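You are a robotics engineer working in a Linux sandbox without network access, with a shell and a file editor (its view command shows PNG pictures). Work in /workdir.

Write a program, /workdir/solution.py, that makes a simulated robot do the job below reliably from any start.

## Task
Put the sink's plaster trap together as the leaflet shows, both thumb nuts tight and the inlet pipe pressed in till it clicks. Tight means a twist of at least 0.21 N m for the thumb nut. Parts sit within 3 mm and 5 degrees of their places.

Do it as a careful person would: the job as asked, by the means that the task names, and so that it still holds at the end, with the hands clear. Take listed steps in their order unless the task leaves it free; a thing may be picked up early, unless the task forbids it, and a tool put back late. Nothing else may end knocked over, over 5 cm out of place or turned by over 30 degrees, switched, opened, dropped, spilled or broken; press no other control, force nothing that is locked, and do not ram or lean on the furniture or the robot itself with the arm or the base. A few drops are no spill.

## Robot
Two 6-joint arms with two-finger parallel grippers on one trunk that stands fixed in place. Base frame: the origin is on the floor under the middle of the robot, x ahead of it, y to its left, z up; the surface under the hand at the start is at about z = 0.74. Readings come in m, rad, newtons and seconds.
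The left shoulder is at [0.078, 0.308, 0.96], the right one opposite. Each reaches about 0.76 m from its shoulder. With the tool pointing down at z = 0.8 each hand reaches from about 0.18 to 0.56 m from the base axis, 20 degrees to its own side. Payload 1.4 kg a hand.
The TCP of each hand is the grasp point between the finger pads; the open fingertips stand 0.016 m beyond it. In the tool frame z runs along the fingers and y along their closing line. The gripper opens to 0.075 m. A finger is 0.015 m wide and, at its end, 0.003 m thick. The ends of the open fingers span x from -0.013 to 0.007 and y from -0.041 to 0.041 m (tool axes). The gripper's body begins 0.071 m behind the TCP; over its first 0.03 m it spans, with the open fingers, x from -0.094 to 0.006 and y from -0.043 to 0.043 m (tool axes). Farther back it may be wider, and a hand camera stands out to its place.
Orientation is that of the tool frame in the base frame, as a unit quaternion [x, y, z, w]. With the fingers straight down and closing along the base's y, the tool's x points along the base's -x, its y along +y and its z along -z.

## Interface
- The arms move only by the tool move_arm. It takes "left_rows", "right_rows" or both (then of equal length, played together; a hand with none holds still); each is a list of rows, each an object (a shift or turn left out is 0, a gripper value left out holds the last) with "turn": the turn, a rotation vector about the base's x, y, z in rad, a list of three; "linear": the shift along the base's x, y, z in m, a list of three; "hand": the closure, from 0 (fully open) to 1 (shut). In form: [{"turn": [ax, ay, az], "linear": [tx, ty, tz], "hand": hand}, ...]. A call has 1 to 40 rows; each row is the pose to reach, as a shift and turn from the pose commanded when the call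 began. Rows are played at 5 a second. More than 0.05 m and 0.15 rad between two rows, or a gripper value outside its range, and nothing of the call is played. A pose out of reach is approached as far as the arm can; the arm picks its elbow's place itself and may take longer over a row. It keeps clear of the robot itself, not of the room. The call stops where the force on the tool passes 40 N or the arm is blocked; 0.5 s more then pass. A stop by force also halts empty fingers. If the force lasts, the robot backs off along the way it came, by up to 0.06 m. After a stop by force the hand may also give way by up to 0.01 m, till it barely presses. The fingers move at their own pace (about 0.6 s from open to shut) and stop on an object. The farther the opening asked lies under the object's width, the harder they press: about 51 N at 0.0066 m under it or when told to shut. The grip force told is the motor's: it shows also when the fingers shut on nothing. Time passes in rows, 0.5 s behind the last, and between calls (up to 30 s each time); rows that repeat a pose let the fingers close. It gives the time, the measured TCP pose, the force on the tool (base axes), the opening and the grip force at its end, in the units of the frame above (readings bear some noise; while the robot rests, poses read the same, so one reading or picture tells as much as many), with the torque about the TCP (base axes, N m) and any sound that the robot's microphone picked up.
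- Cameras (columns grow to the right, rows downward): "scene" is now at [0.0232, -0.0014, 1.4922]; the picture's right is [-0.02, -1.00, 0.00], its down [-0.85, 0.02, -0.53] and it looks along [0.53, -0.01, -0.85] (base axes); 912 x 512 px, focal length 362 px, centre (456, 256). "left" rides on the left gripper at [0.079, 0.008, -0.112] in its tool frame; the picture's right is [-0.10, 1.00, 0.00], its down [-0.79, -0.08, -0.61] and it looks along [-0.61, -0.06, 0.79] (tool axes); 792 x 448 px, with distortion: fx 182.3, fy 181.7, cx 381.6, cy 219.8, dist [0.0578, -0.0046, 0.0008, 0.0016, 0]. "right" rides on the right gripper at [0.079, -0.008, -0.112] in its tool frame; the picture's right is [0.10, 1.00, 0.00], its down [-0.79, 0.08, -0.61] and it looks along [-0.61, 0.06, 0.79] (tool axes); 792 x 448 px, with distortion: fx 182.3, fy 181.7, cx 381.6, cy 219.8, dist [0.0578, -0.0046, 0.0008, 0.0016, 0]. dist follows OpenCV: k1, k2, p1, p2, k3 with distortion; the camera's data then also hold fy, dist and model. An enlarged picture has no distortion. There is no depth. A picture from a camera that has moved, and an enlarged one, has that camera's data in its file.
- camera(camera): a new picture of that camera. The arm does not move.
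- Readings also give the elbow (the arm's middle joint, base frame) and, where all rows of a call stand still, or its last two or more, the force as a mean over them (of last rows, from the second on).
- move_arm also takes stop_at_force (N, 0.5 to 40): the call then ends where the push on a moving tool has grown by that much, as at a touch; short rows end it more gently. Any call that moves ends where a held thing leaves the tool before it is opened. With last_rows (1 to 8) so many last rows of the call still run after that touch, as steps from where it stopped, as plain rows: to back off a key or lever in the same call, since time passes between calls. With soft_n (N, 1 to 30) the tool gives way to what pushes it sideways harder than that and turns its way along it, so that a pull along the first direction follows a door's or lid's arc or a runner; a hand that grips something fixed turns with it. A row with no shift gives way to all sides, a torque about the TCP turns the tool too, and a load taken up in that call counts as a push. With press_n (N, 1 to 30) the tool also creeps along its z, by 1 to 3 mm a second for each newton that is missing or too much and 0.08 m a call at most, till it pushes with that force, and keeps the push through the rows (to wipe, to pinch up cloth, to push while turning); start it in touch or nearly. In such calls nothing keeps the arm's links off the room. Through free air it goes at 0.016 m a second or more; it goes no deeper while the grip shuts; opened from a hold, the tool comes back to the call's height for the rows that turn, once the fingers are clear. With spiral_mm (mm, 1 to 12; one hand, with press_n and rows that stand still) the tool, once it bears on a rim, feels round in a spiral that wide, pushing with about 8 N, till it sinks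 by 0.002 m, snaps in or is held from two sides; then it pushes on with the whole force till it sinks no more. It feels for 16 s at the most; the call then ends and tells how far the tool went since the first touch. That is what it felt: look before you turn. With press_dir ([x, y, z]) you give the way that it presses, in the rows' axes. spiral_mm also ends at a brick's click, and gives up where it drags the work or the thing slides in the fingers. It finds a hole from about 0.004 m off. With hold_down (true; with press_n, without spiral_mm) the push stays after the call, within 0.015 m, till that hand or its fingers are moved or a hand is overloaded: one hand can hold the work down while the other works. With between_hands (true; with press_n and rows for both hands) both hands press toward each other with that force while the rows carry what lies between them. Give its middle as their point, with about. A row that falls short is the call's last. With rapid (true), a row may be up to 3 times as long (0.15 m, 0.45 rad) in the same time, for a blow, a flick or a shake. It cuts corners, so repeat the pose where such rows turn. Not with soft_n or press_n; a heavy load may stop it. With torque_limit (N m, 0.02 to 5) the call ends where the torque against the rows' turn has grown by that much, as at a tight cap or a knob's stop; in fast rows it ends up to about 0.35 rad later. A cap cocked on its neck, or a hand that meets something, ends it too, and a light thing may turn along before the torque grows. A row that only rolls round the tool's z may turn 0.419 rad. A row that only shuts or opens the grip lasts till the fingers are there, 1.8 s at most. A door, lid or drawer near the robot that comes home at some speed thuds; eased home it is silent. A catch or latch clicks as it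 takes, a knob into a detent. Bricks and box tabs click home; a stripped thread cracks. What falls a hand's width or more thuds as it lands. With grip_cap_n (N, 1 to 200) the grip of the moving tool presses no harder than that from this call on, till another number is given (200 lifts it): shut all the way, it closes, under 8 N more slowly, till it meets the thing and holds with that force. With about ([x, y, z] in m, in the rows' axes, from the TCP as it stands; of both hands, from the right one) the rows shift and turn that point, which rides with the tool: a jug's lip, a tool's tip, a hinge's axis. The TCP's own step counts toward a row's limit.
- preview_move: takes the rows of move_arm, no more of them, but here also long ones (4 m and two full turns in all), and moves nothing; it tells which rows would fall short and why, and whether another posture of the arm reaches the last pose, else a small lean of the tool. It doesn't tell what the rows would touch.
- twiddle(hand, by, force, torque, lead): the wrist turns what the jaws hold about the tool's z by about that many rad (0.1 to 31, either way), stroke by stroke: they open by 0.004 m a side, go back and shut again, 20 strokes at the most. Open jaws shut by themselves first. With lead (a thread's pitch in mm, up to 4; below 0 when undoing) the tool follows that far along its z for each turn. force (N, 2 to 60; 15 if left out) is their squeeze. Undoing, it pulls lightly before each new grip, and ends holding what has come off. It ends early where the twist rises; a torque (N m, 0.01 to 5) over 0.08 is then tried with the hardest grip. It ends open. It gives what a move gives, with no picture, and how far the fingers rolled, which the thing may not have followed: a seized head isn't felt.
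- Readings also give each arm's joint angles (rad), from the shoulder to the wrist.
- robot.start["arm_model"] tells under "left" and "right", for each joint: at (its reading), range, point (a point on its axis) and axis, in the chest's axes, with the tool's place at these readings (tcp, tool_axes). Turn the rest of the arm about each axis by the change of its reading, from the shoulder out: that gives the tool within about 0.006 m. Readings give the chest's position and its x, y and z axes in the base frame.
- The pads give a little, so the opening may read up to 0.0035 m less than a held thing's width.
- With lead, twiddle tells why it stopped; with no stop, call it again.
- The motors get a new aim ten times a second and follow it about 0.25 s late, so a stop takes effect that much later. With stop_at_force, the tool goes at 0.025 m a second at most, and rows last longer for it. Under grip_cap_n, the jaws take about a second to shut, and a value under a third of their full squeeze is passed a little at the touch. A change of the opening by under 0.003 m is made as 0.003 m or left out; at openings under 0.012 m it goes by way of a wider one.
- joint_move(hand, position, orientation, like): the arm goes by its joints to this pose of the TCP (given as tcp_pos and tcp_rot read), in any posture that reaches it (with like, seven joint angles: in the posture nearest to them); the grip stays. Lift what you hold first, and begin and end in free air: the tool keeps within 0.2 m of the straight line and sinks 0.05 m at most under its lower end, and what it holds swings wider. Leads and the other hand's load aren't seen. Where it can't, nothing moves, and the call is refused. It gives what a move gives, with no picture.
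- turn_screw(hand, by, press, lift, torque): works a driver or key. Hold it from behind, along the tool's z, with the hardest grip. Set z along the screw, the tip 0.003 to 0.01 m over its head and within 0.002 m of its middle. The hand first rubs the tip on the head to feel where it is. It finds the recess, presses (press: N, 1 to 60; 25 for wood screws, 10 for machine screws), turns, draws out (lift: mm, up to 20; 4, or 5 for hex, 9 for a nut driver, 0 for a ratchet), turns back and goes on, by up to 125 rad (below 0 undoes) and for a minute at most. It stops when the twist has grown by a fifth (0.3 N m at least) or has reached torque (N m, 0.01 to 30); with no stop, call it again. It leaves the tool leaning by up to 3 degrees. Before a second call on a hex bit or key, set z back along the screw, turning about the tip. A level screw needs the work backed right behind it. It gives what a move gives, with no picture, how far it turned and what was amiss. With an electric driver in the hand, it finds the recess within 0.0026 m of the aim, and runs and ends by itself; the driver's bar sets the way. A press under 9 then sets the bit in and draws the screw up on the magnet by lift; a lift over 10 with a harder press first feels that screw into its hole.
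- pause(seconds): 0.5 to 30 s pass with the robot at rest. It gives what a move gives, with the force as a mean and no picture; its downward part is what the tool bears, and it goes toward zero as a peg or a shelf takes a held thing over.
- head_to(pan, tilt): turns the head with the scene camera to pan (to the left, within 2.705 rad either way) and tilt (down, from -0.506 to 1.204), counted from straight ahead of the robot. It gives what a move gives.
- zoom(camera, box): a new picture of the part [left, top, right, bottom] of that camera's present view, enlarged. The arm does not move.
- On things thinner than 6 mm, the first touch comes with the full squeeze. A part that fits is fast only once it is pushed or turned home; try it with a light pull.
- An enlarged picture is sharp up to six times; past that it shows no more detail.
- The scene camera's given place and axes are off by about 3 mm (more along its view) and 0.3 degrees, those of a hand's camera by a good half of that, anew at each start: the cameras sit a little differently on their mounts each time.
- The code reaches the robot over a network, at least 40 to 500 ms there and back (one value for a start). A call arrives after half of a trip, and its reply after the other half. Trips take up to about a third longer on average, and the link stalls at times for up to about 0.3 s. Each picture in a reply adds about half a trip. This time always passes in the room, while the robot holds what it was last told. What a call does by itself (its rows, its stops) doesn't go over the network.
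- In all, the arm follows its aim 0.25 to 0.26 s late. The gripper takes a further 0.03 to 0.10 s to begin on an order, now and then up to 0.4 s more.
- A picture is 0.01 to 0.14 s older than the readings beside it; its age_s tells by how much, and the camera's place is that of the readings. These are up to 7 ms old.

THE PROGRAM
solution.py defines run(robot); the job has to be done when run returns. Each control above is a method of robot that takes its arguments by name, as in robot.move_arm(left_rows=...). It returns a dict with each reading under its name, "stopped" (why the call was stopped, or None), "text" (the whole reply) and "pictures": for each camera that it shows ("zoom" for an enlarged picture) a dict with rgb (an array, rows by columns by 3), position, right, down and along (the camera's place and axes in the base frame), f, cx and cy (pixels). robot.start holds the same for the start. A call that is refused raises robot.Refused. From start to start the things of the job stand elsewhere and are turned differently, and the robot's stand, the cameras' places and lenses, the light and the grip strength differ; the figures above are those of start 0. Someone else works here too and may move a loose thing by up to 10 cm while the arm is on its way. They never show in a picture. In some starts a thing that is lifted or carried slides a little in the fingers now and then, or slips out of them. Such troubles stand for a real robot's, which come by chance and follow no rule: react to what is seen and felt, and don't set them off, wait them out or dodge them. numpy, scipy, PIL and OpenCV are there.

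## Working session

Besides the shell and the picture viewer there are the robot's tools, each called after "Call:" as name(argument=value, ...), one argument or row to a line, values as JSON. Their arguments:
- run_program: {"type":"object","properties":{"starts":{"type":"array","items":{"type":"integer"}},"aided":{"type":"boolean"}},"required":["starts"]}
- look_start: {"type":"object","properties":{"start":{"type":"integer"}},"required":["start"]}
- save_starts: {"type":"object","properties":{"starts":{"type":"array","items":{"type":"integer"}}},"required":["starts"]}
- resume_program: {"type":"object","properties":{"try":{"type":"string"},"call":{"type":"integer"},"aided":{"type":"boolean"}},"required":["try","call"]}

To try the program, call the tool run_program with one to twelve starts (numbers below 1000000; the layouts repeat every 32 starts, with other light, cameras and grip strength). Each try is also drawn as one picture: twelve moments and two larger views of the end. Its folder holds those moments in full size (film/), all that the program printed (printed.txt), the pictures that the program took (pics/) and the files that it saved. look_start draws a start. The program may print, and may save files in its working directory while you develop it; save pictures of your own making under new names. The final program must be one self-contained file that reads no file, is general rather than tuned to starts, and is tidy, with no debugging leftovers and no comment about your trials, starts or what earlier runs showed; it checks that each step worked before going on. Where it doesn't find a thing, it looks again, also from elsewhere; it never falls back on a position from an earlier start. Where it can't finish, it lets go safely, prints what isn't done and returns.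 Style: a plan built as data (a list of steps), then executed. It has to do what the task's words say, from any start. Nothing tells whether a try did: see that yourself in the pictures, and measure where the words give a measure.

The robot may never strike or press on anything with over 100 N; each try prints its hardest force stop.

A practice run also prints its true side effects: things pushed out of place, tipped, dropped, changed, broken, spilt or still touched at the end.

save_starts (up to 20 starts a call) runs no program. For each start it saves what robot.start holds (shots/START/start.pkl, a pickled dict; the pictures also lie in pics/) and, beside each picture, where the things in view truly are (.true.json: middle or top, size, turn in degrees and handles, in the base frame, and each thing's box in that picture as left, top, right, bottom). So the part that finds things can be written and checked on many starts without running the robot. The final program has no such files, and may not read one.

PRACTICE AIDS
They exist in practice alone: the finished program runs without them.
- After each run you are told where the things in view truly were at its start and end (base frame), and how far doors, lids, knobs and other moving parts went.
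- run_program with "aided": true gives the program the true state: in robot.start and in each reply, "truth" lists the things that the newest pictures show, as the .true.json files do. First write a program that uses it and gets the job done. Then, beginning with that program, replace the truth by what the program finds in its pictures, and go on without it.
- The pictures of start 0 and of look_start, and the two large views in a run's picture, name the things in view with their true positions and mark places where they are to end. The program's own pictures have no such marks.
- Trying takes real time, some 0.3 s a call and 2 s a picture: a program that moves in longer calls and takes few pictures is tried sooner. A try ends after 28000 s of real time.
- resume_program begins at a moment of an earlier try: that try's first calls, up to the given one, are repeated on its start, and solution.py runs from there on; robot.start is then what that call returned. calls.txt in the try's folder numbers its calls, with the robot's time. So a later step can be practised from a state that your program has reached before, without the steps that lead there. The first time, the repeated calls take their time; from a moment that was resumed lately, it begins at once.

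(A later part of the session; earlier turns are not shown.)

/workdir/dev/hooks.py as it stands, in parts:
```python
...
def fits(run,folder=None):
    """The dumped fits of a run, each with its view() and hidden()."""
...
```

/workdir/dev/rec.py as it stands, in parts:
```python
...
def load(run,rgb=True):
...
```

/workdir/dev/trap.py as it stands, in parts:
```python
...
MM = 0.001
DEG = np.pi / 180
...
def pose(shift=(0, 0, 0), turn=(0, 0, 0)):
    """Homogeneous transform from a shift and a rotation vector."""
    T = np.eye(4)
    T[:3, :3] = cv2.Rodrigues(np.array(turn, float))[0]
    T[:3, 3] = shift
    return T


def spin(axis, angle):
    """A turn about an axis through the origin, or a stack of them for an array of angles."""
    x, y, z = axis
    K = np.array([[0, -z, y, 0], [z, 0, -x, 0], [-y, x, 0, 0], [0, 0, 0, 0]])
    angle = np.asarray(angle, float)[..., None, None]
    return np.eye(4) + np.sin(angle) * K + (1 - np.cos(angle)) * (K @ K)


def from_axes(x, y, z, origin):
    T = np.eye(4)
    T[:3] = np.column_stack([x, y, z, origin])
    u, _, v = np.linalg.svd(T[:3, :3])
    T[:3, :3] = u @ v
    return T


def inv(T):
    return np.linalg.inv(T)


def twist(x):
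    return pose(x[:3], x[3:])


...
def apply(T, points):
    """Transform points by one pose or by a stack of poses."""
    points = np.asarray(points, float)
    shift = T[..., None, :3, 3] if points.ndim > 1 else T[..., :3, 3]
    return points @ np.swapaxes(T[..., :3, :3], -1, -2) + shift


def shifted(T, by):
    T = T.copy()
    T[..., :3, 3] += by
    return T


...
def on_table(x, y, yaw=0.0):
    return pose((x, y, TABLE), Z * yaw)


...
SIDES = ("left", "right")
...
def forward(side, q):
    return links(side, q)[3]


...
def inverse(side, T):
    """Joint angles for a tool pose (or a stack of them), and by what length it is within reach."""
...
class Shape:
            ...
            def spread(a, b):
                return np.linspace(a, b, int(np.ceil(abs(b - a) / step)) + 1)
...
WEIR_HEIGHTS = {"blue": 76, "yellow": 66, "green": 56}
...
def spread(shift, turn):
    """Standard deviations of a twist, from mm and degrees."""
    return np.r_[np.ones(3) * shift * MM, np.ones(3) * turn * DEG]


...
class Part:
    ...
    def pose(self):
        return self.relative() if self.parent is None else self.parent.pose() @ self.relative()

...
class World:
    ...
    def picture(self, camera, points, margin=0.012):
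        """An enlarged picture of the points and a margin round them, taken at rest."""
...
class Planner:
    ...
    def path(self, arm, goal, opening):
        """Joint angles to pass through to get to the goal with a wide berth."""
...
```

```bash
cd /workdir; ls shots; ls shots/11 shots/11/pics; cat dev/hooks.py; cat dev/head.py; cat dev/ov.sh; cat dev/build.py
```

```text
0
1
10
11
12
13
14
15
2
3
4
5
6
7
8
9
shots/11:
pics
start.pkl

shots/11/pics:
000_left.json
000_left.png
000_left.true.json
000_right.json
000_right.png
000_right.true.json
000_scene.json
000_scene.png
000_scene.true.json
"""Development logging and overlays, patched onto trap.py."""
import sys,time,pickle,os,numpy as np,cv2,trap
from trap import *
from PIL import Image
np.set_printoptions(precision=1,suppress=True,linewidth=170)
KEEP={'dir':None,'depth':0}
def short(T): return '(%.1f %.1f %.1f y%.1f t%.1f)'%(*(T[:3,3]*1000),yaw_of(T)/DEG,tilt_of(T)/DEG)
def say(*a): print('  '*KEEP['depth']+' '.join(map(str,a)))
def overlay(view,items,path):
    im=np.clip(view.rgb,0,255).astype(np.uint8).copy()
    for pixels,col in items:
        for u in pixels:
            if abs(u).max()<3000: cv2.circle(im,(int(u[0]*16),int(u[1]*16)),14,col,-1,cv2.LINE_AA,4)
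    Image.fromarray(im).save(path,quality=88)
def show(h,tank):
    if h is None: return 'NONE'
    t=h.part.pose()@h.grasp.take;g=(h.goal if h.step is None else tank.pose()@h.goal);gt=g@h.grasp.hold
    return '%s %s take%s q%s spare %.0f -> %s %s q%s spare %.0f'%(h.arm.side,h.part.name+(' skew %d'%h.grasp.skew if h.grasp.skew else ''),short(t@spin(Y,np.pi)),h.arm.reach(t)[0]/DEG//1,h.arm.reach(t)[1]*1000,'seat' if h.step else 'spot',short(g),h.arm.reach(gt)[0]/DEG//1,h.arm.reach(gt)[1]*1000)
def wrap(cls,name,before=None,after=None):
    if not hasattr(cls,name): return
    f=getattr(cls,name)
    def g(self,*a,**k):
        if before: say(before(self,*a,**k));KEEP['depth']+=1
        try: r=f(self,*a,**k)
        except Trouble as e:
            if not getattr(e,'told',0): say('TROUBLE',name,e);e.told=1
            raise
        finally: KEEP['depth']-=bool(before)
        if after:
            m=after(self,r,*a,**k)
            if m: say(m)
        return r
    setattr(cls,name,g)
def armstate(a,r,what):
    n=getattr(a.world.robot,'n',0);s='%s #%d %s at %s err %s'%(what,n,a.side[0],a.pose()[:3,3]*1000,(a.pose()-a.target())[:3,3]*1000)
    if r: s+=' F %s w %.1f'%(np.array(r[a.side+'_wrist_force']),a.opening*1000)+(' STOP '+r['stopped'] if r['stopped'] else '')
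    if r and r.get('heard'): s+=' sound '+str(r['heard'])
    w=a.world
    if a.held and a.held is not w.tank and w.tank.local is not None and a.held.local is not None:
        T=inv(w.tank.pose())@a.held.pose()
        if np.abs(T[:2,3]).max()<.1: s+=' in tank '+short(T)
    return s
def install(save=None):
    KEEP['dir']=save
    fit0=World.fit;pic0=World.picture
    def picture(self,*a,**k):
        v=pic0(self,*a,**k);v.n=getattr(self.robot,'n',0);v.items=[];return v
    def fit(self,view,part):
        pred=self.prediction(view,part)[0]();f=fit0(self,view,part)
        if f is None: say('. #%d %s %s: none'%(getattr(view,'n',0),view.camera,part.name));return f
        if KEEP['dir'] and hasattr(view,'n'):
            solids=[c.cell_contents for c in self.hider(view,[part]).__closure__][0]
            names={id(p.shape):p.name for p in self.parts}
            pickle.dump(dict(n=view.n,part=part.name,camera=view.camera,pred=pred,C=f.C,support=f.support,cov=1.5*self.belief.uncertainty(*self.prediction(view,part))+np.diag(spread(.3,.15)**2),cam=self.camera_pose(view.camera,view.reported),solids=[(names.get(id(sh)) or (sh.boxes,sh.tubes),T) for sh,T in solids]),open(KEEP['dir']+'/fits.pkl','ab'))
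        m=part.shape.middle;d=(apply(f.C,m)-apply(pred,m))@self.camera_pose(view.camera,view.reported)[:3,:3].T
        say('. #%d %s %s: sup %.2f shown %.2f d %s r %.1f'%(getattr(view,'n',0),view.camera,part.name,f.support,f.shown,d*1000,part.shape.turn_between(pred,f.C)/DEG))
        if KEEP['dir'] and hasattr(view,'items'):
            view.items=[i for i in view.items if i[2] is not part]+[(edge_model(view,part.shape,f.C,self.hider(view,[part]))[0],(255,0,255) if f.support>SEEN else (255,0,0),part)]
            overlay(view,[i[:2] for i in view.items],'%s/o%04d.jpg'%(KEEP['dir'],view.n))
        return f
    World.fit=fit;World.picture=picture
    for name in('go','slide','shake','grip','bear'): wrap(Arm,name,after=lambda s,r,*a,name=name,**k:armstate(s,r,name))
    if not hasattr(trap,'Fitter'): return
    for name in('take','lift','seat','set_down','drag','release','survey','enter','lower','stroke','screw','press','withdraw','hunt','inspect'): wrap(Fitter,name,before=lambda s,*a,name=name,**k:name.upper())
    wrap(Fitter,'make',before=lambda s,h:'HOP '+show(h,s.tank))
    wrap(Arm,'roll_torque',after=lambda s,r,reply:'> %.0f:%.2f'%(s.roll(),r))
    wrap(Fitter,'inspect',after=lambda s,r,step:'off %s %s %s'%(step.part.name,step.part.parent is s.tank and round(s.height(step)/MM,1),step.done))
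    wrap(Fitter,'survey',after=lambda s,r,a:'offsets %s base %s'%(a.offsets()/DEG,a.belief[a.side+' base']/spread(1,1)))
    wrap(World,'take_stock',before=lambda s,*a:'STOCK',after=lambda s,r,*a:'known '+' '.join(p.name+short(p.pose()) for p in s.known())+' clutter %d'%len(s.clutter))
def checkpoint(f,extra=None):
    r=f.world.robot;f.world.robot=None;pickle.dump((f,extra),open('ck_%d.pkl'%r.n,'wb'));f.world.robot=r;say('CHECKPOINT',r.n)
def restore(run,n,robot):
    f,extra=pickle.load(open('/workdir/runs/%s/ck_%d.pkl'%(run,n),'rb'));f.world.robot=robot;robot.n=n;f.planner=Planner(f.world)
    if not hasattr(f,'unsurveyed'): f.unsurveyed,f.origin=[],None
    f.hops=f.troubles=0
    class Stub: start=pickle.load(open('/workdir/shots/0/start.pkl','rb'))
    for p,q in zip(f.world.parts,World(Stub).parts): p.shape,p.rests,p.sway=q.shape,(q.rests if len(q.rests) else p.rests),q.sway
    return f,extra
def fits(run,folder=None):
    """The dumped fits of a run, each with its view() and hidden()."""
    import rec
    class Stub: start=pickle.load(open('/workdir/shots/0/start.pkl','rb'))
    shapes={p.name:p.shape for p in World(Stub).parts};L=rec.load('/workdir/runs/'+run)
    first=len(open('/workdir/runs/'+run+'/calls.txt').readlines())-(len(L)-1);out=[];f=open((folder or '/workdir/runs/'+run+'/ov')+'/fits.pkl','rb')
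    while True:
        try: d=pickle.load(f)
        except EOFError: return out
        def solid(x):
            if isinstance(x,str): return shapes[x]
            s=Shape();s.boxes,s.tubes=x;return s
        d['shape']=shapes[d['part']]
        d['view']=lambda d=d:View(d['camera'],list(rec.filled(L[d['n']-first][2])['pictures'].values())[0])
        d['hidden']=lambda points,d=d:np.any([solid(x).hides(apply(T,points),T[:3,3]) for x,T in d['solids']],0)
        out.append(d)
def truth(w,*names):
    r=w.call('camera',camera='scene');T=r.get('truth') or [];T=T if isinstance(T,list) else T.get('things',[])
    tank=[t for t in T if t['name']=='trap tank']
    if not tank: return say('truth: no tank')
    B=on_table(*tank[0]['centre'][:2],tank[0]['yaw']*DEG)@pose((-.0135,0,0))
    say('TRUTH tank',tank[0]['centre'],tank[0]['yaw'],tank[0]['tilt'],'|',' '.join('%s %s y%s t%s'%(t['name'],apply(inv(B),t['centre'])*1000,t['yaw'],t['tilt']) for t in T if any(n in t['name'] for n in names) and np.abs(apply(inv(B),t['centre'])[:2]).max()<.1))
def harness(robot,resume=None,skip=(),checks=True,upto=9,most=5000):
    """Runs the real job with logging; resume=(run,n) goes on from a checkpoint."""
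    import rec,traceback
    out=sys.stdout;sys.stdout=open('log.txt','w',buffering=1);os.mkdir('ov');install('ov');robot=rec.Recorder(robot)
    stock=World.take_stock;box={}
    def take_stock(w):
        if checks and not box.pop('fresh',0): checkpoint(box['f'],box['steps'])
        stock(w)
    World.take_stock=take_stock
    try:
        if resume:
            f,steps=restore(*resume,robot);box['fresh']=1;new=assembly(f.world)
            if isinstance(steps,list):
                old={x.name:x for x in steps};steps=[s for s in new if s.name in old]
                for s in steps: s.done=getattr(old[s.name],'done',False)
            else: steps=[s for s in new if s.part.parent is not f.tank]
        else: f=Fitter(robot);steps=assembly(f.world);f.begin()
        steps[:]=[s for s in steps if s.part.name not in skip];box.update(f=f,steps=steps)
        advance=Fitter.advance
        def limited(self,steps):
            if steps[0].number>upto or robot.n>most: steps.clear()
            else: say('AT #%d'%robot.n,time.strftime('%H:%M:%S'),'cpu %.0f'%time.process_time());advance(self,steps)
        Fitter.advance=limited
        f.carry_out(steps);print('FINAL #%d'%robot.n)
    except Exception: traceback.print_exc(limit=-3,file=sys.stdout)
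import os;os.environ['OMP_NUM_THREADS']='1'
import sys; sys.path.insert(0,'/workdir/dev')
from trap import *
import rec,hooks,time,traceback
#!/bin/bash
# ov.sh run: troubles per start
for d in /workdir/runs/$1*; do echo -n "${d##*/}: hops $(grep -c '^HOP' $d/log.txt) done $(grep -c ^Done $d/log.txt) "; awk '{if(match($0,/#[0-9]+/)) n=substr($0,RSTART,RLENGTH)} /^Trying again/{sub(/Trying again: (the )?/,""); if($0!=p) printf "| %s %s ",n,$0; p=$0} /^HOP/{p=""} /Error|Refused/{print} /^FINAL/&&/False/{print}' $d/log.txt; echo; done
"""build.py [dev]: concatenates src/*.py into /workdir/dev/trap.py; with 'final' also into solution.py"""
import glob,sys
text='\n\n'.join(open(f).read().rstrip('\n')+'\n' for f in sorted(glob.glob('/workdir/src/*.py')))
open('/workdir/dev/trap.py','w').write(text)
if 'final' in sys.argv: open('/workdir/solution.py','w').write(text)
print(len(text.splitlines()),'lines')
```

```bash
cd /workdir; cat dev/calib.py; cat dev/lg.py; cat dev/tru.py; ls runs | tail -30
```

```text
"""Hand-camera fits of things that still stand where they started, against the truth."""
import hooks,rec,json,sys
from trap import *
np.set_printoptions(precision=1,suppress=True,linewidth=170)
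def truths(start):
    T=json.load(open('/workdir/shots/%d/pics/000_scene.true.json'%start));T=T['things'] if isinstance(T,dict) else T;out={}
    for t in T:
        c,y=t['centre'],t['yaw']*DEG
        if t['name']=='trap tank': out['tank']=on_table(*c[:2],y)@pose((-.0135,0,0))
        if 'weir' in t['name']: out[t['name'].split(' ',1)[1]]=shifted(on_table(*c[:2],y),Z*.006)
        if t['name']=='trap lid': out['lid']=on_table(*c[:2],y)
    return out
def data(run,upto):
    start=int(run.split('start')[1]);tr=truths(start);L=rec.load('/workdir/runs/'+run);out={}
    for d in hooks.fits(run):
        if d['camera']=='scene' or d['n']>upto.get(d['part'],0) or d['support']<.4: continue
        side=d['camera'];r=L[d['n']][2];p=list(r['pictures'].values())[0]
        k=d['n']
        while side+'_tcp_pos' not in L[k][2]: k-=1
        r=L[k][2];tool=pose(r[side+'_tcp_pos'],Rotation.from_quat(r[side+'_tcp_rot']).as_rotvec())
        mount=inv(tool)@from_axes(*(p[key] for key in ("right","down","along","position")))
        P=tr[d['part']];est=d['cam']@d['C']
        if 'weir' in d['part'] and P[:3,0]@est[:3,0]<0: P=P@spin(Z,np.pi)
        out[d['n'],d['part']]=dict(n=d['n'],side=side,part=d['part'],q=inverse(side,tool)[0],mount=mount,C=d['C'],P=P,mid=d['shape'].middle)
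    return list(out.values())
def residual(o,dq,cam=np.zeros(6),base=np.zeros(6)):
    T=twist(base)@forward(o['side'],o['q']+dq)@o['mount']@twist(cam)@o['C']
    return np.r_[(apply(T,o['mid'])-apply(o['P'],o['mid']))/MM,Rotation.from_matrix(T[:3,:3]@o['P'][:3,:3].T).as_rotvec()/DEG]
"""lg.py run [from-call [to-call]] [-v]: the log, without the routine lines"""
import sys,re,glob
args=[a for a in sys.argv[1:] if a[0]!='-'];verbose='-v' in sys.argv;brief='-b' in sys.argv
for path in sorted(glob.glob('/workdir/runs/'+args[0]+'*/log.txt')):
    print('==',path.split('/')[-2]);n=0;lo=int(args[1]) if len(args)>1 else 0;hi=int(args[2]) if len(args)>2 else 1e9;sect=''
    for l in open(path):
        l=l.rstrip();m=re.search(r'#(\d+)|CHECKPOINT (\d+)',l);s=l.strip()
        if m: n=int(m.group(1) or m.group(2))
        if not lo<=n<=hi: continue
        if re.fullmatch('[A-Z_]+',s): sect=s
        if not verbose:
            if s.startswith(('known','offsets','AT #')) or re.fullmatch('[A-Z_]+',s): continue
            if s.startswith('. #'):
                m=re.search(r'sup (\S+) shown (\S+) d \[(.*)\] r (\S+)',s)
                if not m or brief or (float(m.group(1))>.35 and max(abs(float(x)) for x in m.group(3).split())<5): continue
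            elif s.startswith(('go','slide','grip','shake','bear')) and 'STOP' not in s and 'ound' not in s and (brief or sect not in('SEAT','ENTER','SCREW','PRESS','TIGHTEN','START_THREAD')): continue
            if s.startswith('HOP'): s=re.sub(r' q\[[^\]]*\]','',s)
            if s.startswith('> '): print(s[2:],end=' ');continue
            if s.startswith('CHECK'): print('ck',n,end='  ');continue
        print(re.sub(r' +',' ',s if not verbose else l).replace('[ ','[')[:200 if not s.startswith('known') else 600])
"""tru.py run from to name...: true poses at each picture"""
import sys,rec,numpy as np
run=sys.argv[1];lo,hi=int(sys.argv[2]),int(sys.argv[3]);names=sys.argv[4:]
L=rec.load('/workdir/runs/'+run);first=len(open('/workdir/runs/'+run+'/calls.txt').readlines())-(len(L)-1);last={}
for k,(n,kw,r) in enumerate(L):
    if not lo<=k+first<=hi or not r.get('truth'): continue
    T=r['truth'];T=T if isinstance(T,list) else T.get('things',[])
    out=[]
    for t in T:
        if any(x in t['name'] for x in names):
            s='%s (%s) y%s t%s'%(t['name'],' '.join('%.0f'%(1000*c) for c in t.get('centre',t.get('top'))),t.get('yaw'),t.get('tilt'))
            key=t['name']+str([u for u in T if u['name']==t['name']].index(t))
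            if last.get(key)!=s: out.append(s)
            last[key]=s
    if out: print('#%d'%(k+first),' | '.join(out))
032_start9
033_start0
033_start2
033_start4
033_start7
034_start11
034_start34
034_start35
034_start36
034_start37
034_start38
034_start40
034_start42
034_start43
034_start44
034_start46
034_start47
035_start33
035_start35
035_start39
035_start41
035_start43
035_start45
035_start46
035_start64
035_start66
035_start68
035_start70
035_start75
036_start43
```

View /workdir/shots/11/pics/000_scene.png

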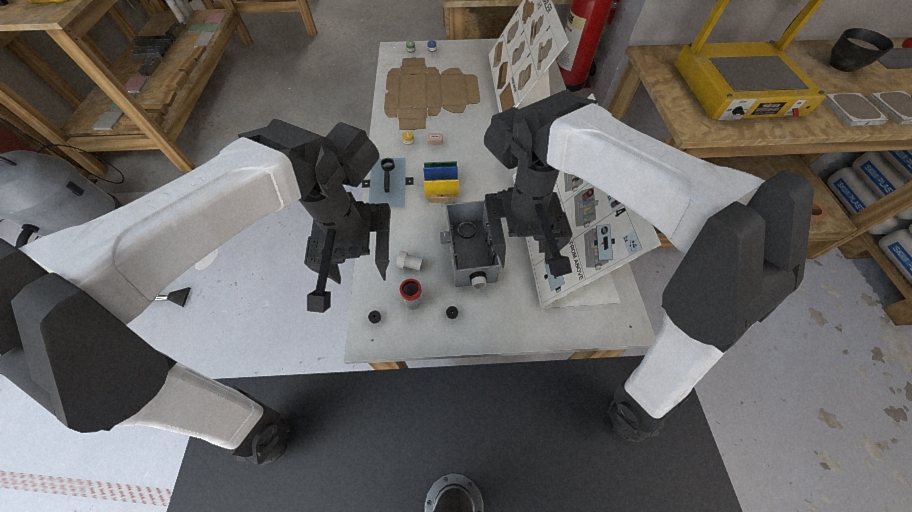

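```bash
cd /workdir; python3 - <<EOF
import json
for s in range(16):
    T=json.load(open('shots/%d/pics/000_scene.true.json'%s));T=T['things'] if isinstance(T,dict) else T
    print(s,' '.join('%s(%.0f %.0f y%.0f)'%(t['name'].replace('trap ','')[:10],t['centre'][0]*1000,t['centre'][1]*1000,t['yaw']) for t in T if any(k in t['name'] for k in ('weir','tank','lid'))))
EOF
```

```text
0 tank(561 -47 y-87) tall blue (500 150 y-90) middle yel(500 110 y-90) low green (500 190 y-90) lid(382 -42 y-91)
1 tank(559 -57 y-89) tall blue (500 150 y-90) middle yel(500 110 y-90) low green (500 190 y-90) lid(381 -44 y-92)
2 tank(481 -65 y-180) tall blue (700 0 y180) middle yel(660 0 y180) low green (740 0 y180) lid(521 138 y179)
3 tank(626 -49 y-87) tall blue (550 150 y-90) middle yel(550 110 y-90) low green (550 190 y-90) lid(437 -61 y-85)
4 tank(578 -50 y-93) tall blue (500 150 y-90) middle yel(500 110 y-90) low green (500 190 y-90) lid(387 -53 y-93)
5 tank(539 -48 y-89) tall blue (450 150 y-90) middle yel(450 110 y-90) low green (450 190 y-90) lid(306 -51 y-111)
6 tank(494 -82 y180) tall blue (700 0 y180) middle yel(660 0 y180) low green (740 0 y180) lid(517 121 y173)
7 tank(627 2 y-90) tall blue (550 200 y-90) middle yel(550 160 y-90) low green (550 240 y-90) lid(429 -1 y-180)
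8 tank(619 18 y-96) tall blue (550 250 y-90) middle yel(550 210 y-90) low green (550 290 y-90) lid(428 54 y-86)
9 tank(530 -57 y-86) tall blue (450 150 y-90) middle yel(450 110 y-90) low green (450 190 y-90) lid(329 -79 y-85)
10 tank(574 -50 y-91) tall blue (500 200 y-90) middle yel(500 160 y-90) low green (500 240 y-90) lid(367 -18 y-90)
11 tank(463 -69 y-175) tall blue (700 0 y180) middle yel(660 0 y180) low green (740 0 y180) lid(727 158 y-179)
12 tank(523 -58 y-91) tall blue (450 150 y-90) middle yel(450 110 y-90) low green (450 190 y-90) lid(338 -45 y-90)
13 tank(576 -117 y-89) tall blue (500 100 y-90) middle yel(500 60 y-90) low green (500 140 y-90) lid(372 -72 y104)
14 tank(523 -61 y-100) tall blue (450 150 y-90) middle yel(450 110 y-90) low green (450 190 y-90) lid(338 -45 y-90)
15 tank(574 -1 y-89) tall blue (500 200 y-90) middle yel(500 160 y-90) low green (500 240 y-90) lid(374 4 y-113)
```

```bash
cd /workdir/dev; cat rec.py; cat > calib2.py <<'EOF'
"""Hand-camera fits of things standing on the table, against the truth of the same picture."""
import hooks,rec,json,sys,pickle,os
from trap import *
from scipy.optimize import least_squares
np.set_printoptions(precision=1,suppress=True,linewidth=190)
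def data(run):
    cache='/tmp/cal_%s.pkl'%run
    if os.path.exists(cache): return pickle.load(open(cache,'rb'))
    L=rec.load('/workdir/runs/'+run);first=len(open('/workdir/runs/'+run+'/calls.txt').readlines())-(len(L)-1);out={}
    for d in hooks.fits(run):
        if d['camera']=='scene' or d['support']<.4: continue
        side=d['camera'];k=d['n']-first;r=L[k][2];p=list(r['pictures'].values())[0];T=r.get('truth') or [];T=T if isinstance(T,list) else T.get('things',[])
        P=None
        for t in T:
            if 'centre' not in t: continue
            c,y=t['centre'],t['yaw']*DEG
            if d['part']=='tank' and t['name']=='trap tank' and t['tilt']<1: P=on_table(*c[:2],y)@pose((-.0135,0,0))
            if 'weir' in d['part'] and d['part'] in t['name'] and c[2]<.746+WEIR_HEIGHTS[d['part'].split()[0]]/2000+.001: P=shifted(on_table(*c[:2],y),Z*(c[2]-.74-WEIR_HEIGHTS[d['part'].split()[0]]/2000))
            if d['part']=='lid' and t['name']=='trap lid' and t['tilt']<2 and c[2]<.76: P=on_table(*c[:2],y)
        if P is None: continue
        while side+'_tcp_pos' not in L[k][2]: k-=1
        r=L[k][2];tool=pose(r[side+'_tcp_pos'],Rotation.from_quat(r[side+'_tcp_rot']).as_rotvec())
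        mount=inv(tool)@from_axes(*(p[key] for key in ("right","down","along","position")))
        est=d['cam']@d['C']
        if 'weir' in d['part'] and P[:3,0]@est[:3,0]<0: P=P@spin(Z,np.pi)
        out[d['n'],d['part']]=dict(n=d['n'],side=side,part=d['part'],q=inverse(side,tool)[0],mount=mount,C=d['C'],P=P,mid=d['shape'].middle,sup=d['support'])
    pickle.dump(list(out.values()),open(cache,'wb'));return list(out.values())
def jac(side,q):
    T=forward(side,q);J=np.zeros((6,6))
    for j in range(6):
        U=forward(side,q+1e-6*np.eye(6)[j]);J[:3,j]=(U-T)[:3,3]/1e-6;J[3:,j]=Rotation.from_matrix(U[:3,:3]@T[:3,:3].T).as_rotvec()/1e-6
    return J
def tool(o,x,model):
    dq,c=x[:6],x[6:9]
    if model=='A': return shifted(forward(o['side'],o['q']+dq),c)
    J=o.setdefault('J',jac(o['side'],o['q']))
    if model=='B': return forward(o['side'],o['q']+dq+np.linalg.solve(J,np.r_[c,0,0,0]))
    if model=='C': return forward(o['side'],o['q']+dq+np.r_[np.linalg.solve(J[:3,:3],c),0,0,0])
def residual(o,x,model):
    T=tool(o,x,model)@o['mount']@twist(x[9:15])@o['C']
    return np.r_[(apply(T,o['mid'])-apply(o['P'],o['mid']))/MM,Rotation.from_matrix(T[:3,:3]@o['P'][:3,:3].T).as_rotvec()/DEG]
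def solve(D,model):
    prior=np.r_[np.array([1,1,1.3,3,3,3])*DEG,.015,.015,.008,spread((1.7,1.7,3),.25)]
    w=lambda o:np.r_[np.ones(3)/1.5,np.ones(3)/(4 if 'weir' in o['part'] else .6)]
    f=lambda x:np.r_[np.concatenate([residual(o,x*prior,model)*w(o) for o in D]),x]
    s=least_squares(f,np.zeros(15),loss='soft_l1');return s.x*prior,s.cost
if __name__=='__main__':
    for run in sys.argv[1:]:
        if run[0]=='-': continue
        D=data(run)
        for side in SIDES:
            d=[o for o in D if o['side']==side]
            if len(d)<4: continue
            S={m:solve(d,m) for m in 'ABC'}
            print(run,side,len(d),'min elbow %.0f'%(min(o['q'][2] for o in d)/DEG),' | '.join('%s cost %.0f c%s'%(m,c,x[6:9]/MM) for m,(x,c) in S.items()),'dq',S['B'][0][:6]/DEG)
            if '-v' in sys.argv:
                for o in d:
                    if o['q'][2]<60*DEG: print('   #%d %s elbow %.0f'%(o['n'],o['part'],o['q'][2]/DEG),*[residual(o,S[m][0],m) for m in 'ABC'])
EOF
python3 calib2.py -v 034_start11 034_start43 035_start43 035_start75 035_start66 035_start70
```

```text
"""Recording and replaying proxies for the robot."""
import pickle,glob,os,numpy as np
from PIL import Image
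def strip(r):
    r=dict(r)
    if r.get('pictures'): r['pictures']={k:{a:b for a,b in p.items() if a!='rgb'} for k,p in r['pictures'].items()}
    return r
class Recorder:
    def __init__(s,robot):
        s.robot=robot;s.start=robot.start;s.Refused=robot.Refused;s.f=open('rec.pkl','wb');s.n=0
        pickle.dump(('start',{},strip(robot.start)),s.f)
    def __getattr__(s,name):
        def call(**kw):
            try: r=getattr(s.robot,name)(**kw)
            except s.Refused as e:
                pickle.dump((name,kw,{'refused':str(e)}),s.f);s.f.flush();s.n+=1;raise
            pickle.dump((name,kw,strip(r)),s.f);s.f.flush();s.n+=1;s.last=r
            return r
        return call
def load(run,rgb=True):
    out=[];f=open(run+'/rec.pkl','rb')
    while True:
        try: out.append(pickle.load(f))
        except EOFError: break
    files=[f for f in sorted(glob.glob(run+'/pics/*.png'),key=lambda f:int(os.path.basename(f).split('_')[0])) if '/000_' not in f]
    need=[p for n,kw,r in out[1:] for p in (r.get('pictures') or {}).values()]
    for p,f in zip(need[::-1],files[::-1]): p['file']=f
    return out
def rgb(p): return np.array(Image.open(p['file']).convert('RGB'))
def filled(r):
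    r=dict(r)
    if r.get('pictures'): r['pictures']={k:dict(p,rgb=rgb(p)) if 'file' in p else p for k,p in r['pictures'].items()}
    return r
class Replay:
    """Serves the recorded replies in order; raises StopIteration where the calls part."""
    Refused=RuntimeError
    def __init__(s,run):
        s.L=load('/workdir/runs/'+run);s.k=0;s.n=0;s.start=dict(s.L[0][2])
        if s.start.get('pictures'): s.start['pictures']={c:dict(p,rgb=np.zeros((512,912,3) if c in('scene','zoom') else (448,792,3),np.uint8)) for c,p in s.start['pictures'].items()}
    def __getattr__(s,name):
        def call(**kw):
            s.k+=1;s.n+=1
            if s.k>=len(s.L) or s.L[s.k][0]!=name: raise StopIteration('%d: %s'%(s.n,name))
            return filled(s.L[s.k][2])
        return callTraceback (most recent call last):
  File "/workdir/dev/calib2.py", line 50, in <module>
    D=data(run)
  File "/workdir/dev/calib2.py", line 16, in data
    c,y=t['centre'],t['yaw']*DEG
                    ~^^^^^^^
KeyError: 'yaw'
```

```bash
cd /workdir/dev; sed -i "s/if 'centre' not in t: continue/if 'centre' not in t or 'yaw' not in t: continue/" calib2.py; python3 calib2.py -v 034_start11 034_start43 035_start43 035_start75 035_start66 035_start70
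```

```text
034_start11 left 10 min elbow 26 A cost 28 c[-23.9   7.3  -4.3] | B cost 18 c[-15.9   1.4   2.7] | C cost 32 c[-21.   10.1   1.8] dq [ 0.2 -0.6  1.4 -5.9 -0.3  0.6]
   #48 yellow weir elbow 40 [0.6 2.  5.7 0.4 0.3 0.4] [1.3 0.4 5.9 0.5 0.3 0.3] [1.1 1.  6.1 1.  2.8 0.9]
   #51 yellow weir elbow 43 [ 1.9  2.3 -0.2  0.9  0.3  0.5] [2.9 0.6 0.6 0.9 0.3 0.4] [3.3 1.2 0.2 1.4 2.7 1. ]
   #75 blue weir elbow 30 [ 0.7  0.8 -5.   0.2  1.3  0.5] [-5.5  0.6 -5.6  0.3  1.3  0.4] [-3.8  0.4 -4.   1.   5.2  1. ]
   #80 blue weir elbow 26 [16.2 -4.1 -1.2 -0.1 -0.1  0.4] [-0.2 -1.7 -0.3 -0.1 -0.   0.3] [14.8 -4.7 -2.1  0.9  4.6  0.9]
034_start11 right 10 min elbow 30 A cost 8 c[ 4.2  3.7 -4.5] | B cost 6 c[ 9.4  5.8 -3.5] | C cost 9 c[ 0.8  1.9 -3.9] dq [-0.8 -0.1  0.2  2.7 -0.5 -3. ]
   #88 blue weir elbow 30 [ 3.3  0.8 -1.1  0.5 -0.8  0.4] [ 1.4  0.6 -1.7  0.4 -0.7  0.4] [ 2.7  0.7 -0.6  0.8 -1.2  0.4]
   #93 blue weir elbow 38 [ 1.8  0.7  0.3  0.6 -0.9  0.4] [ 2.2  1.2  0.4  0.6 -0.8  0.4] [ 1.   0.4  0.8  0.9 -1.3  0.4]
034_start43 left 19 min elbow 33 A cost 25 c[-26.1   5.   -6.2] | B cost 16 c[-19.5   1.8  -0.9] | C cost 26 c[-24.6   5.6   2.7] dq [-0.  -0.7  1.  -5.7 -0.1  0.4]
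   #47 yellow weir elbow 40 [ 2.4 -0.9 -1.5  0.  -0.1  0.2] [-0.1 -2.  -1.3  0.1 -0.2  0.2] [ 0.7 -1.3 -1.5  0.4  2.8  1.2]
   #50 yellow weir elbow 38 [ 4.8  1.  -0.9 -0.  -0.1  0.5] [ 1.   0.3 -0.2  0.  -0.2  0.5] [ 4.2  0.7 -1.1  0.5  3.1  1.5]
   #63 yellow weir elbow 43 [ 0.1 -1.6 -0.6  0.2 -5.7  0.4] [-0.4 -1.9 -0.5  0.3 -5.7  0.3] [ 0.1 -1.6 -0.1  0.6 -3.5  1.1]
   #66 yellow weir elbow 46 [ 0.4  0.2 -1.2  0.1 -5.8  0.7] [ 0.5 -0.3 -0.6  0.1 -5.8  0.6] [ 1.1  0.3 -0.5  0.5 -3.7  1.4]
   #97 blue weir elbow 33 [ 3.1  0.5 -0.5 -0.3 -0.1  0.9] [-3.8  0.9 -0.3 -0.2 -0.1  0.8] [-1.5  0.6  0.2  0.2  3.7  1.8]
   #101 blue weir elbow 33 [ 7.4  0.9 -0.1 -0.3 -0.2  0.9] [ 0.3  1.2  0.9 -0.2 -0.2  0.8] [4.2 0.9 0.5 0.2 3.8 1.8]
034_start43 right 4 min elbow 77 A cost 2 c[11.3  2.4 -2.1] | B cost 2 c[11.4  2.6 -2.1] | C cost 2 c[11.6  3.1 -0.9] dq [-0.3 -0.4  0.9  2.1 -0.3 -2.7]
035_start43 left 18 min elbow 31 A cost 46 c[-25.5   1.3  -1.6] | B cost 32 c[-19.5   1.9   0.8] | C cost 67 c[-20.2  -2.2   1. ] dq [-0.2 -0.3  1.  -5.9 -0.7 -0.1]
   #46 yellow weir elbow 47 [ 0.7  1.1  2.5 -0.2 -0.1 -0.1] [ 0.4  0.6  2.5 -0.3 -0.3 -0.3] [ 1.1  0.7  2.8 -0.1  1.9  0.2]
   #48 yellow weir elbow 47 [ 1.1 -0.4  5.4 -0.2 -0.1 -0.2] [ 0.8 -0.8  5.7 -0.3 -0.3 -0.4] [ 2.2 -0.7  6.  -0.1  2.   0.1]
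   #71 blue weir elbow 44 [ 3.2  0.3 -1.1 -0.1  3.5 -0.1] [ 2.1 -0.1 -0.5 -0.1  3.4 -0.3] [ 3.7  0.2 -1.2  0.2  5.9  0.2]
   #92 blue weir elbow 44 [-0.2  0.7 -0.4 -0.1  3.6  0.3] [-0.5  0.9 -0.4 -0.2  3.4  0.2] [-0.1  0.7  0.4  0.1  5.5  0.6]
   #94 blue weir elbow 45 [-0.4 -0.1 -0.6  0.   3.8  0.1] [-0.4 -0.  -0.2 -0.   3.6 -0.1] [ 0.3 -0.1  0.4  0.2  5.7  0.4]
   #114 blue weir elbow 40 [ 1.4  3.9 -0.6 -1.   5.2  0.6] [-1.1  3.5 -0.3 -1.   5.1  0.4] [-0.   3.6  0.3 -0.8  7.9  1. ]
   #116 blue weir elbow 43 [ 0.5  1.4 -1.7 -0.6  5.4  0.2] [-0.8  0.8 -0.9 -0.6  5.2  0.1] [ 0.2  1.2 -0.7 -0.4  8.   0.6]
   #218 lid elbow 34 [ 2.1 -0.5 -1.5  0.3  0.4 -0.1] [-4.2  0.  -2.2  0.2  0.3 -0.3] [ 1.3 -1.4 -1.6  0.9  2.8  0.3]
   #222 lid elbow 31 [11.9 -2.4 -0.7  0.5 -0.2  0.5] [ 1.4 -0.8 -0.5  0.4 -0.3  0.3] [12.7 -3.5 -1.3  1.1  2.5  0.9]
   #229 lid elbow 47 [ 1.  -0.1 -0.8  0.5 -0.1  0.3] [ 1.  -1.2 -0.8  0.3 -0.2  0.1] [ 0.5 -0.9 -1.1  0.8  1.7  0.7]
   #233 lid elbow 47 [ 0.5  1.5 -0.9  0.4 -0.2  0.6] [ 0.6  0.4 -0.5  0.3 -0.2  0.4] [ 0.9  0.5 -0.9  0.9  1.7  1. ]
035_start43 right 21 min elbow 37 A cost 17 c[ 7.8  2.1 -2.7] | B cost 15 c[ 8.6  2.7 -1.9] | C cost 24 c[ 5.4  1.1 -1.3] dq [-0.5  0.3  0.   2.2 -0.4 -2.6]
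   #31 tank elbow 54 [ 0.1  1.1  0.2  0.4 -0.  -0.1] [ 0.1  1.   0.2  0.4  0.  -0.1] [-0.4  1.3 -0.3  0.5 -0.4 -0. ]
   #33 tank elbow 59 [-0.3  1.3  0.1  0.3  0.  -0. ] [-0.2  1.3  0.2  0.3  0.  -0.1] [-0.8  1.5 -0.4  0.5 -0.3 -0. ]
   #142 blue weir elbow 41 [ 2.2  1.7 -2.   0.4  3.2  0.5] [ 1.8  1.8 -2.   0.3  3.2  0.5] [ 2.7  1.5 -2.1  0.3  2.5  0.6]
   #144 blue weir elbow 41 [ 2.1  0.7 -0.8  0.   3.3  0.3] [ 1.6  0.8 -0.8 -0.   3.3  0.3] [ 2.2  0.5 -1.   0.   2.5  0.5]
   #175 green weir elbow 37 [ 0.6 -1.9 -0.3  0.1 -0.6 -0.4] [-0.3 -2.  -0.2  0.1 -0.6 -0.4] [ 1.1 -2.2 -0.3  0.2 -1.5 -0.3]
   #179 green weir elbow 37 [ 2.2 -0.1  0.2 -0.  -0.6 -0. ] [ 1.2 -0.3  0.4 -0.1 -0.5 -0. ] [ 2.1 -0.5  0.3 -0.  -1.5  0.1]
035_start75 left 27 min elbow 30 A cost 40 c[-23.3   4.7  -0.8] | B cost 38 c[-18.6   3.3   2.8] | C cost 56 c[-19.9   2.1   5.6] dq [ 0.1 -0.   0.9 -6.2 -0.3  0.7]
   #49 yellow weir elbow 42 [ 1.8  1.2 -1.3  0.3  0.2  0.6] [-0.3  0.8 -1.3  0.3  0.1  0.6] [ 1.9  0.8 -1.2  0.6  2.1  1.2]
   #52 yellow weir elbow 43 [ 2.8  0.5 -2.1 -0.3 -0.2  0.5] [ 0.8  0.1 -1.6 -0.2 -0.2  0.5] [ 3.6  0.2 -2.   0.1  1.9  1.2]
   #121 blue weir elbow 30 [-2.1 -3.8  8.1 -0.5  2.2 -0.1] [-14.3  -2.9   8.1  -0.5   2.2  -0.2] [-5.8 -4.5  8.8 -0.1  5.9  0.6]
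   #124 blue weir elbow 36 [ 7.9 -2.4  8.1 -0.6 -0.3  0.2] [ 1.8 -3.1  9.3 -0.6 -0.3  0.2] [ 6.5 -3.2  8.  -0.2  3.2  0.9]
   #131 blue weir elbow 40 [ 1.8  1.9 -1.5 -0.1 -0.   1. ] [-1.1  1.  -1.  -0.1 -0.   1. ] [ 0.   1.3 -0.9  0.1  2.5  1.6]
   #133 blue weir elbow 42 [ 3.1  3.8 -1.6 -0.2 -0.1  1. ] [ 0.8  2.8 -0.6 -0.2 -0.1  1. ] [ 2.5  3.2 -1.   0.1  2.5  1.7]
035_start75 right 6 min elbow 77 A cost 5 c[ 9.2  2.7 -2.2] | B cost 5 c[ 9.2  3.  -2.2] | C cost 4 c[ 9.   1.6 -6.2] dq [-0.5 -0.2 -0.1  2.9 -0.4 -2.4]
035_start66 left 15 min elbow 27 A cost 6 c[-3.4  1.9 -1.5] | B cost 6 c[-3.1  1.9 -1.1] | C cost 6 c[-2.9  2.5 -1.3] dq [-0.7  0.4 -0.1  0.2 -1.6  3.8]
   #48 yellow weir elbow 48 [ 0.1 -0.1 -0.8 -0.7 -0.6 -0.3] [ 0.3 -0.2 -0.8 -0.7 -0.6 -0.3] [ 0.2 -0.1 -0.9 -0.6 -0.2 -0.1]
   #50 yellow weir elbow 48 [-0.5  0.3 -0.1 -0.2 -0.2 -0.3] [-0.4  0.2 -0.1 -0.2 -0.2 -0.2] [-0.3  0.3 -0.2 -0.1  0.2 -0.1]
   #69 blue weir elbow 42 [ 0.3  0.1 -0.6 -0.3 -0.5 -0.4] [ 0.4  0.  -0.5 -0.3 -0.5 -0.4] [ 0.2  0.  -0.5 -0.2 -0.  -0.2]
   #72 blue weir elbow 43 [ 0.8  1.6  0.2 -0.1 -0.3 -0.3] [ 0.9  1.5  0.2 -0.1 -0.4 -0.2] [ 0.9  1.5  0.2  0.   0.1 -0.1]
   #90 green weir elbow 27 [ 0.3 -1.2 -0.3 -0.7 -0.9 -0.8] [-0.2 -1.  -0.3 -0.7 -0.9 -0.8] [ 0.  -1.2 -0.2 -0.5 -0.2 -0.6]
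   #96 green weir elbow 29 [ 0.5 -0.8 -0.2 -0.7 -0.9 -0.8] [ 0.3 -0.7 -0.2 -0.7 -0.9 -0.8] [ 0.3 -0.7 -0.1 -0.5 -0.2 -0.7]
   #98 green weir elbow 31 [-0.3  0.1  1.1 -0.4 -0.5 -0.6] [-0.4  0.2  1.1 -0.4 -0.5 -0.6] [-0.1  0.1  1.1 -0.2  0.1 -0.5]
035_start66 right 13 min elbow 54 A cost 16 c[-3.4  3.3  0.2] | B cost 16 c[-3.4  3.3  0.2] | C cost 16 c[0.9 1.2 4.6] dq [-1.2  0.7 -0.2 -0.4 -1.5 -1.5]
   #138 lid elbow 54 [ 1.3 -0.1  2.8  0.2  0.  -0.1] [ 1.3 -0.1  2.8  0.2  0.  -0.1] [ 1.1 -0.5  2.1  0.2  0.1 -0. ]
   #141 lid elbow 56 [-0.8  1.7  3.2  0.2 -0.   0. ] [-0.8  1.7  3.1  0.2 -0.   0. ] [-1.1  1.2  2.5  0.2  0.1  0.1]
035_start70 left 18 min elbow 33 A cost 32 c[ 6.9 -6.9 -9.2] | B cost 28 c[ 9.  -7.5 -7. ] | C cost 34 c[ 4.8 -5.7 -7.7] dq [ 0.9 -0.6  0.1  2.4  4.3 -1.9]
   #61 yellow weir elbow 46 [-0.2 -1.4 -2.  -0.  -0.4 -0.2] [ 0.1 -1.9 -1.9 -0.1 -0.4 -0.3] [ 0.5 -1.  -2.2 -0.3 -1.2 -0.5]
   #63 yellow weir elbow 47 [ 0.3 -2.3 -2.2 -0.2 -0.4 -0.2] [ 0.6 -2.8 -2.  -0.3 -0.4 -0.3] [ 0.6 -1.8 -2.4 -0.5 -1.2 -0.5]
   #82 blue weir elbow 40 [ 0.8  3.6  1.7  0.  -0.4  0.4] [ 0.6  2.7  1.7 -0.  -0.4  0.3] [ 1.6  3.9  1.5 -0.3 -1.5  0.1]
   #84 blue weir elbow 43 [ 3.   3.1 -1.3  0.4 -0.2  0.4] [ 2.9  2.3 -1.2  0.3 -0.2  0.3] [ 3.3  3.5 -1.5  0.1 -1.3  0.1]
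   #104 green weir elbow 36 [ 2.6 -3.  -1.2 -0.3 -0.7 -0.2] [ 1.4 -3.3 -1.3 -0.3 -0.7 -0.3] [ 3.4 -2.6 -1.  -0.6 -2.  -0.5]
   #108 green weir elbow 33 [ 3.5 -0.1  1.   0.2 -0.3  0.2] [ 1.3  0.   1.1  0.2 -0.2  0.1] [ 3.3  0.6  1.2 -0.2 -1.8 -0.1]
035_start70 right 9 min elbow 64 A cost 6 c[-0.2  1.8 -0.8] | B cost 6 c[-0.1  1.8 -0.8] | C cost 6 c[1.8 0.4 0.4] dq [ 0.4 -0.6  0.8 -0.7  1.3 -0.9]
```

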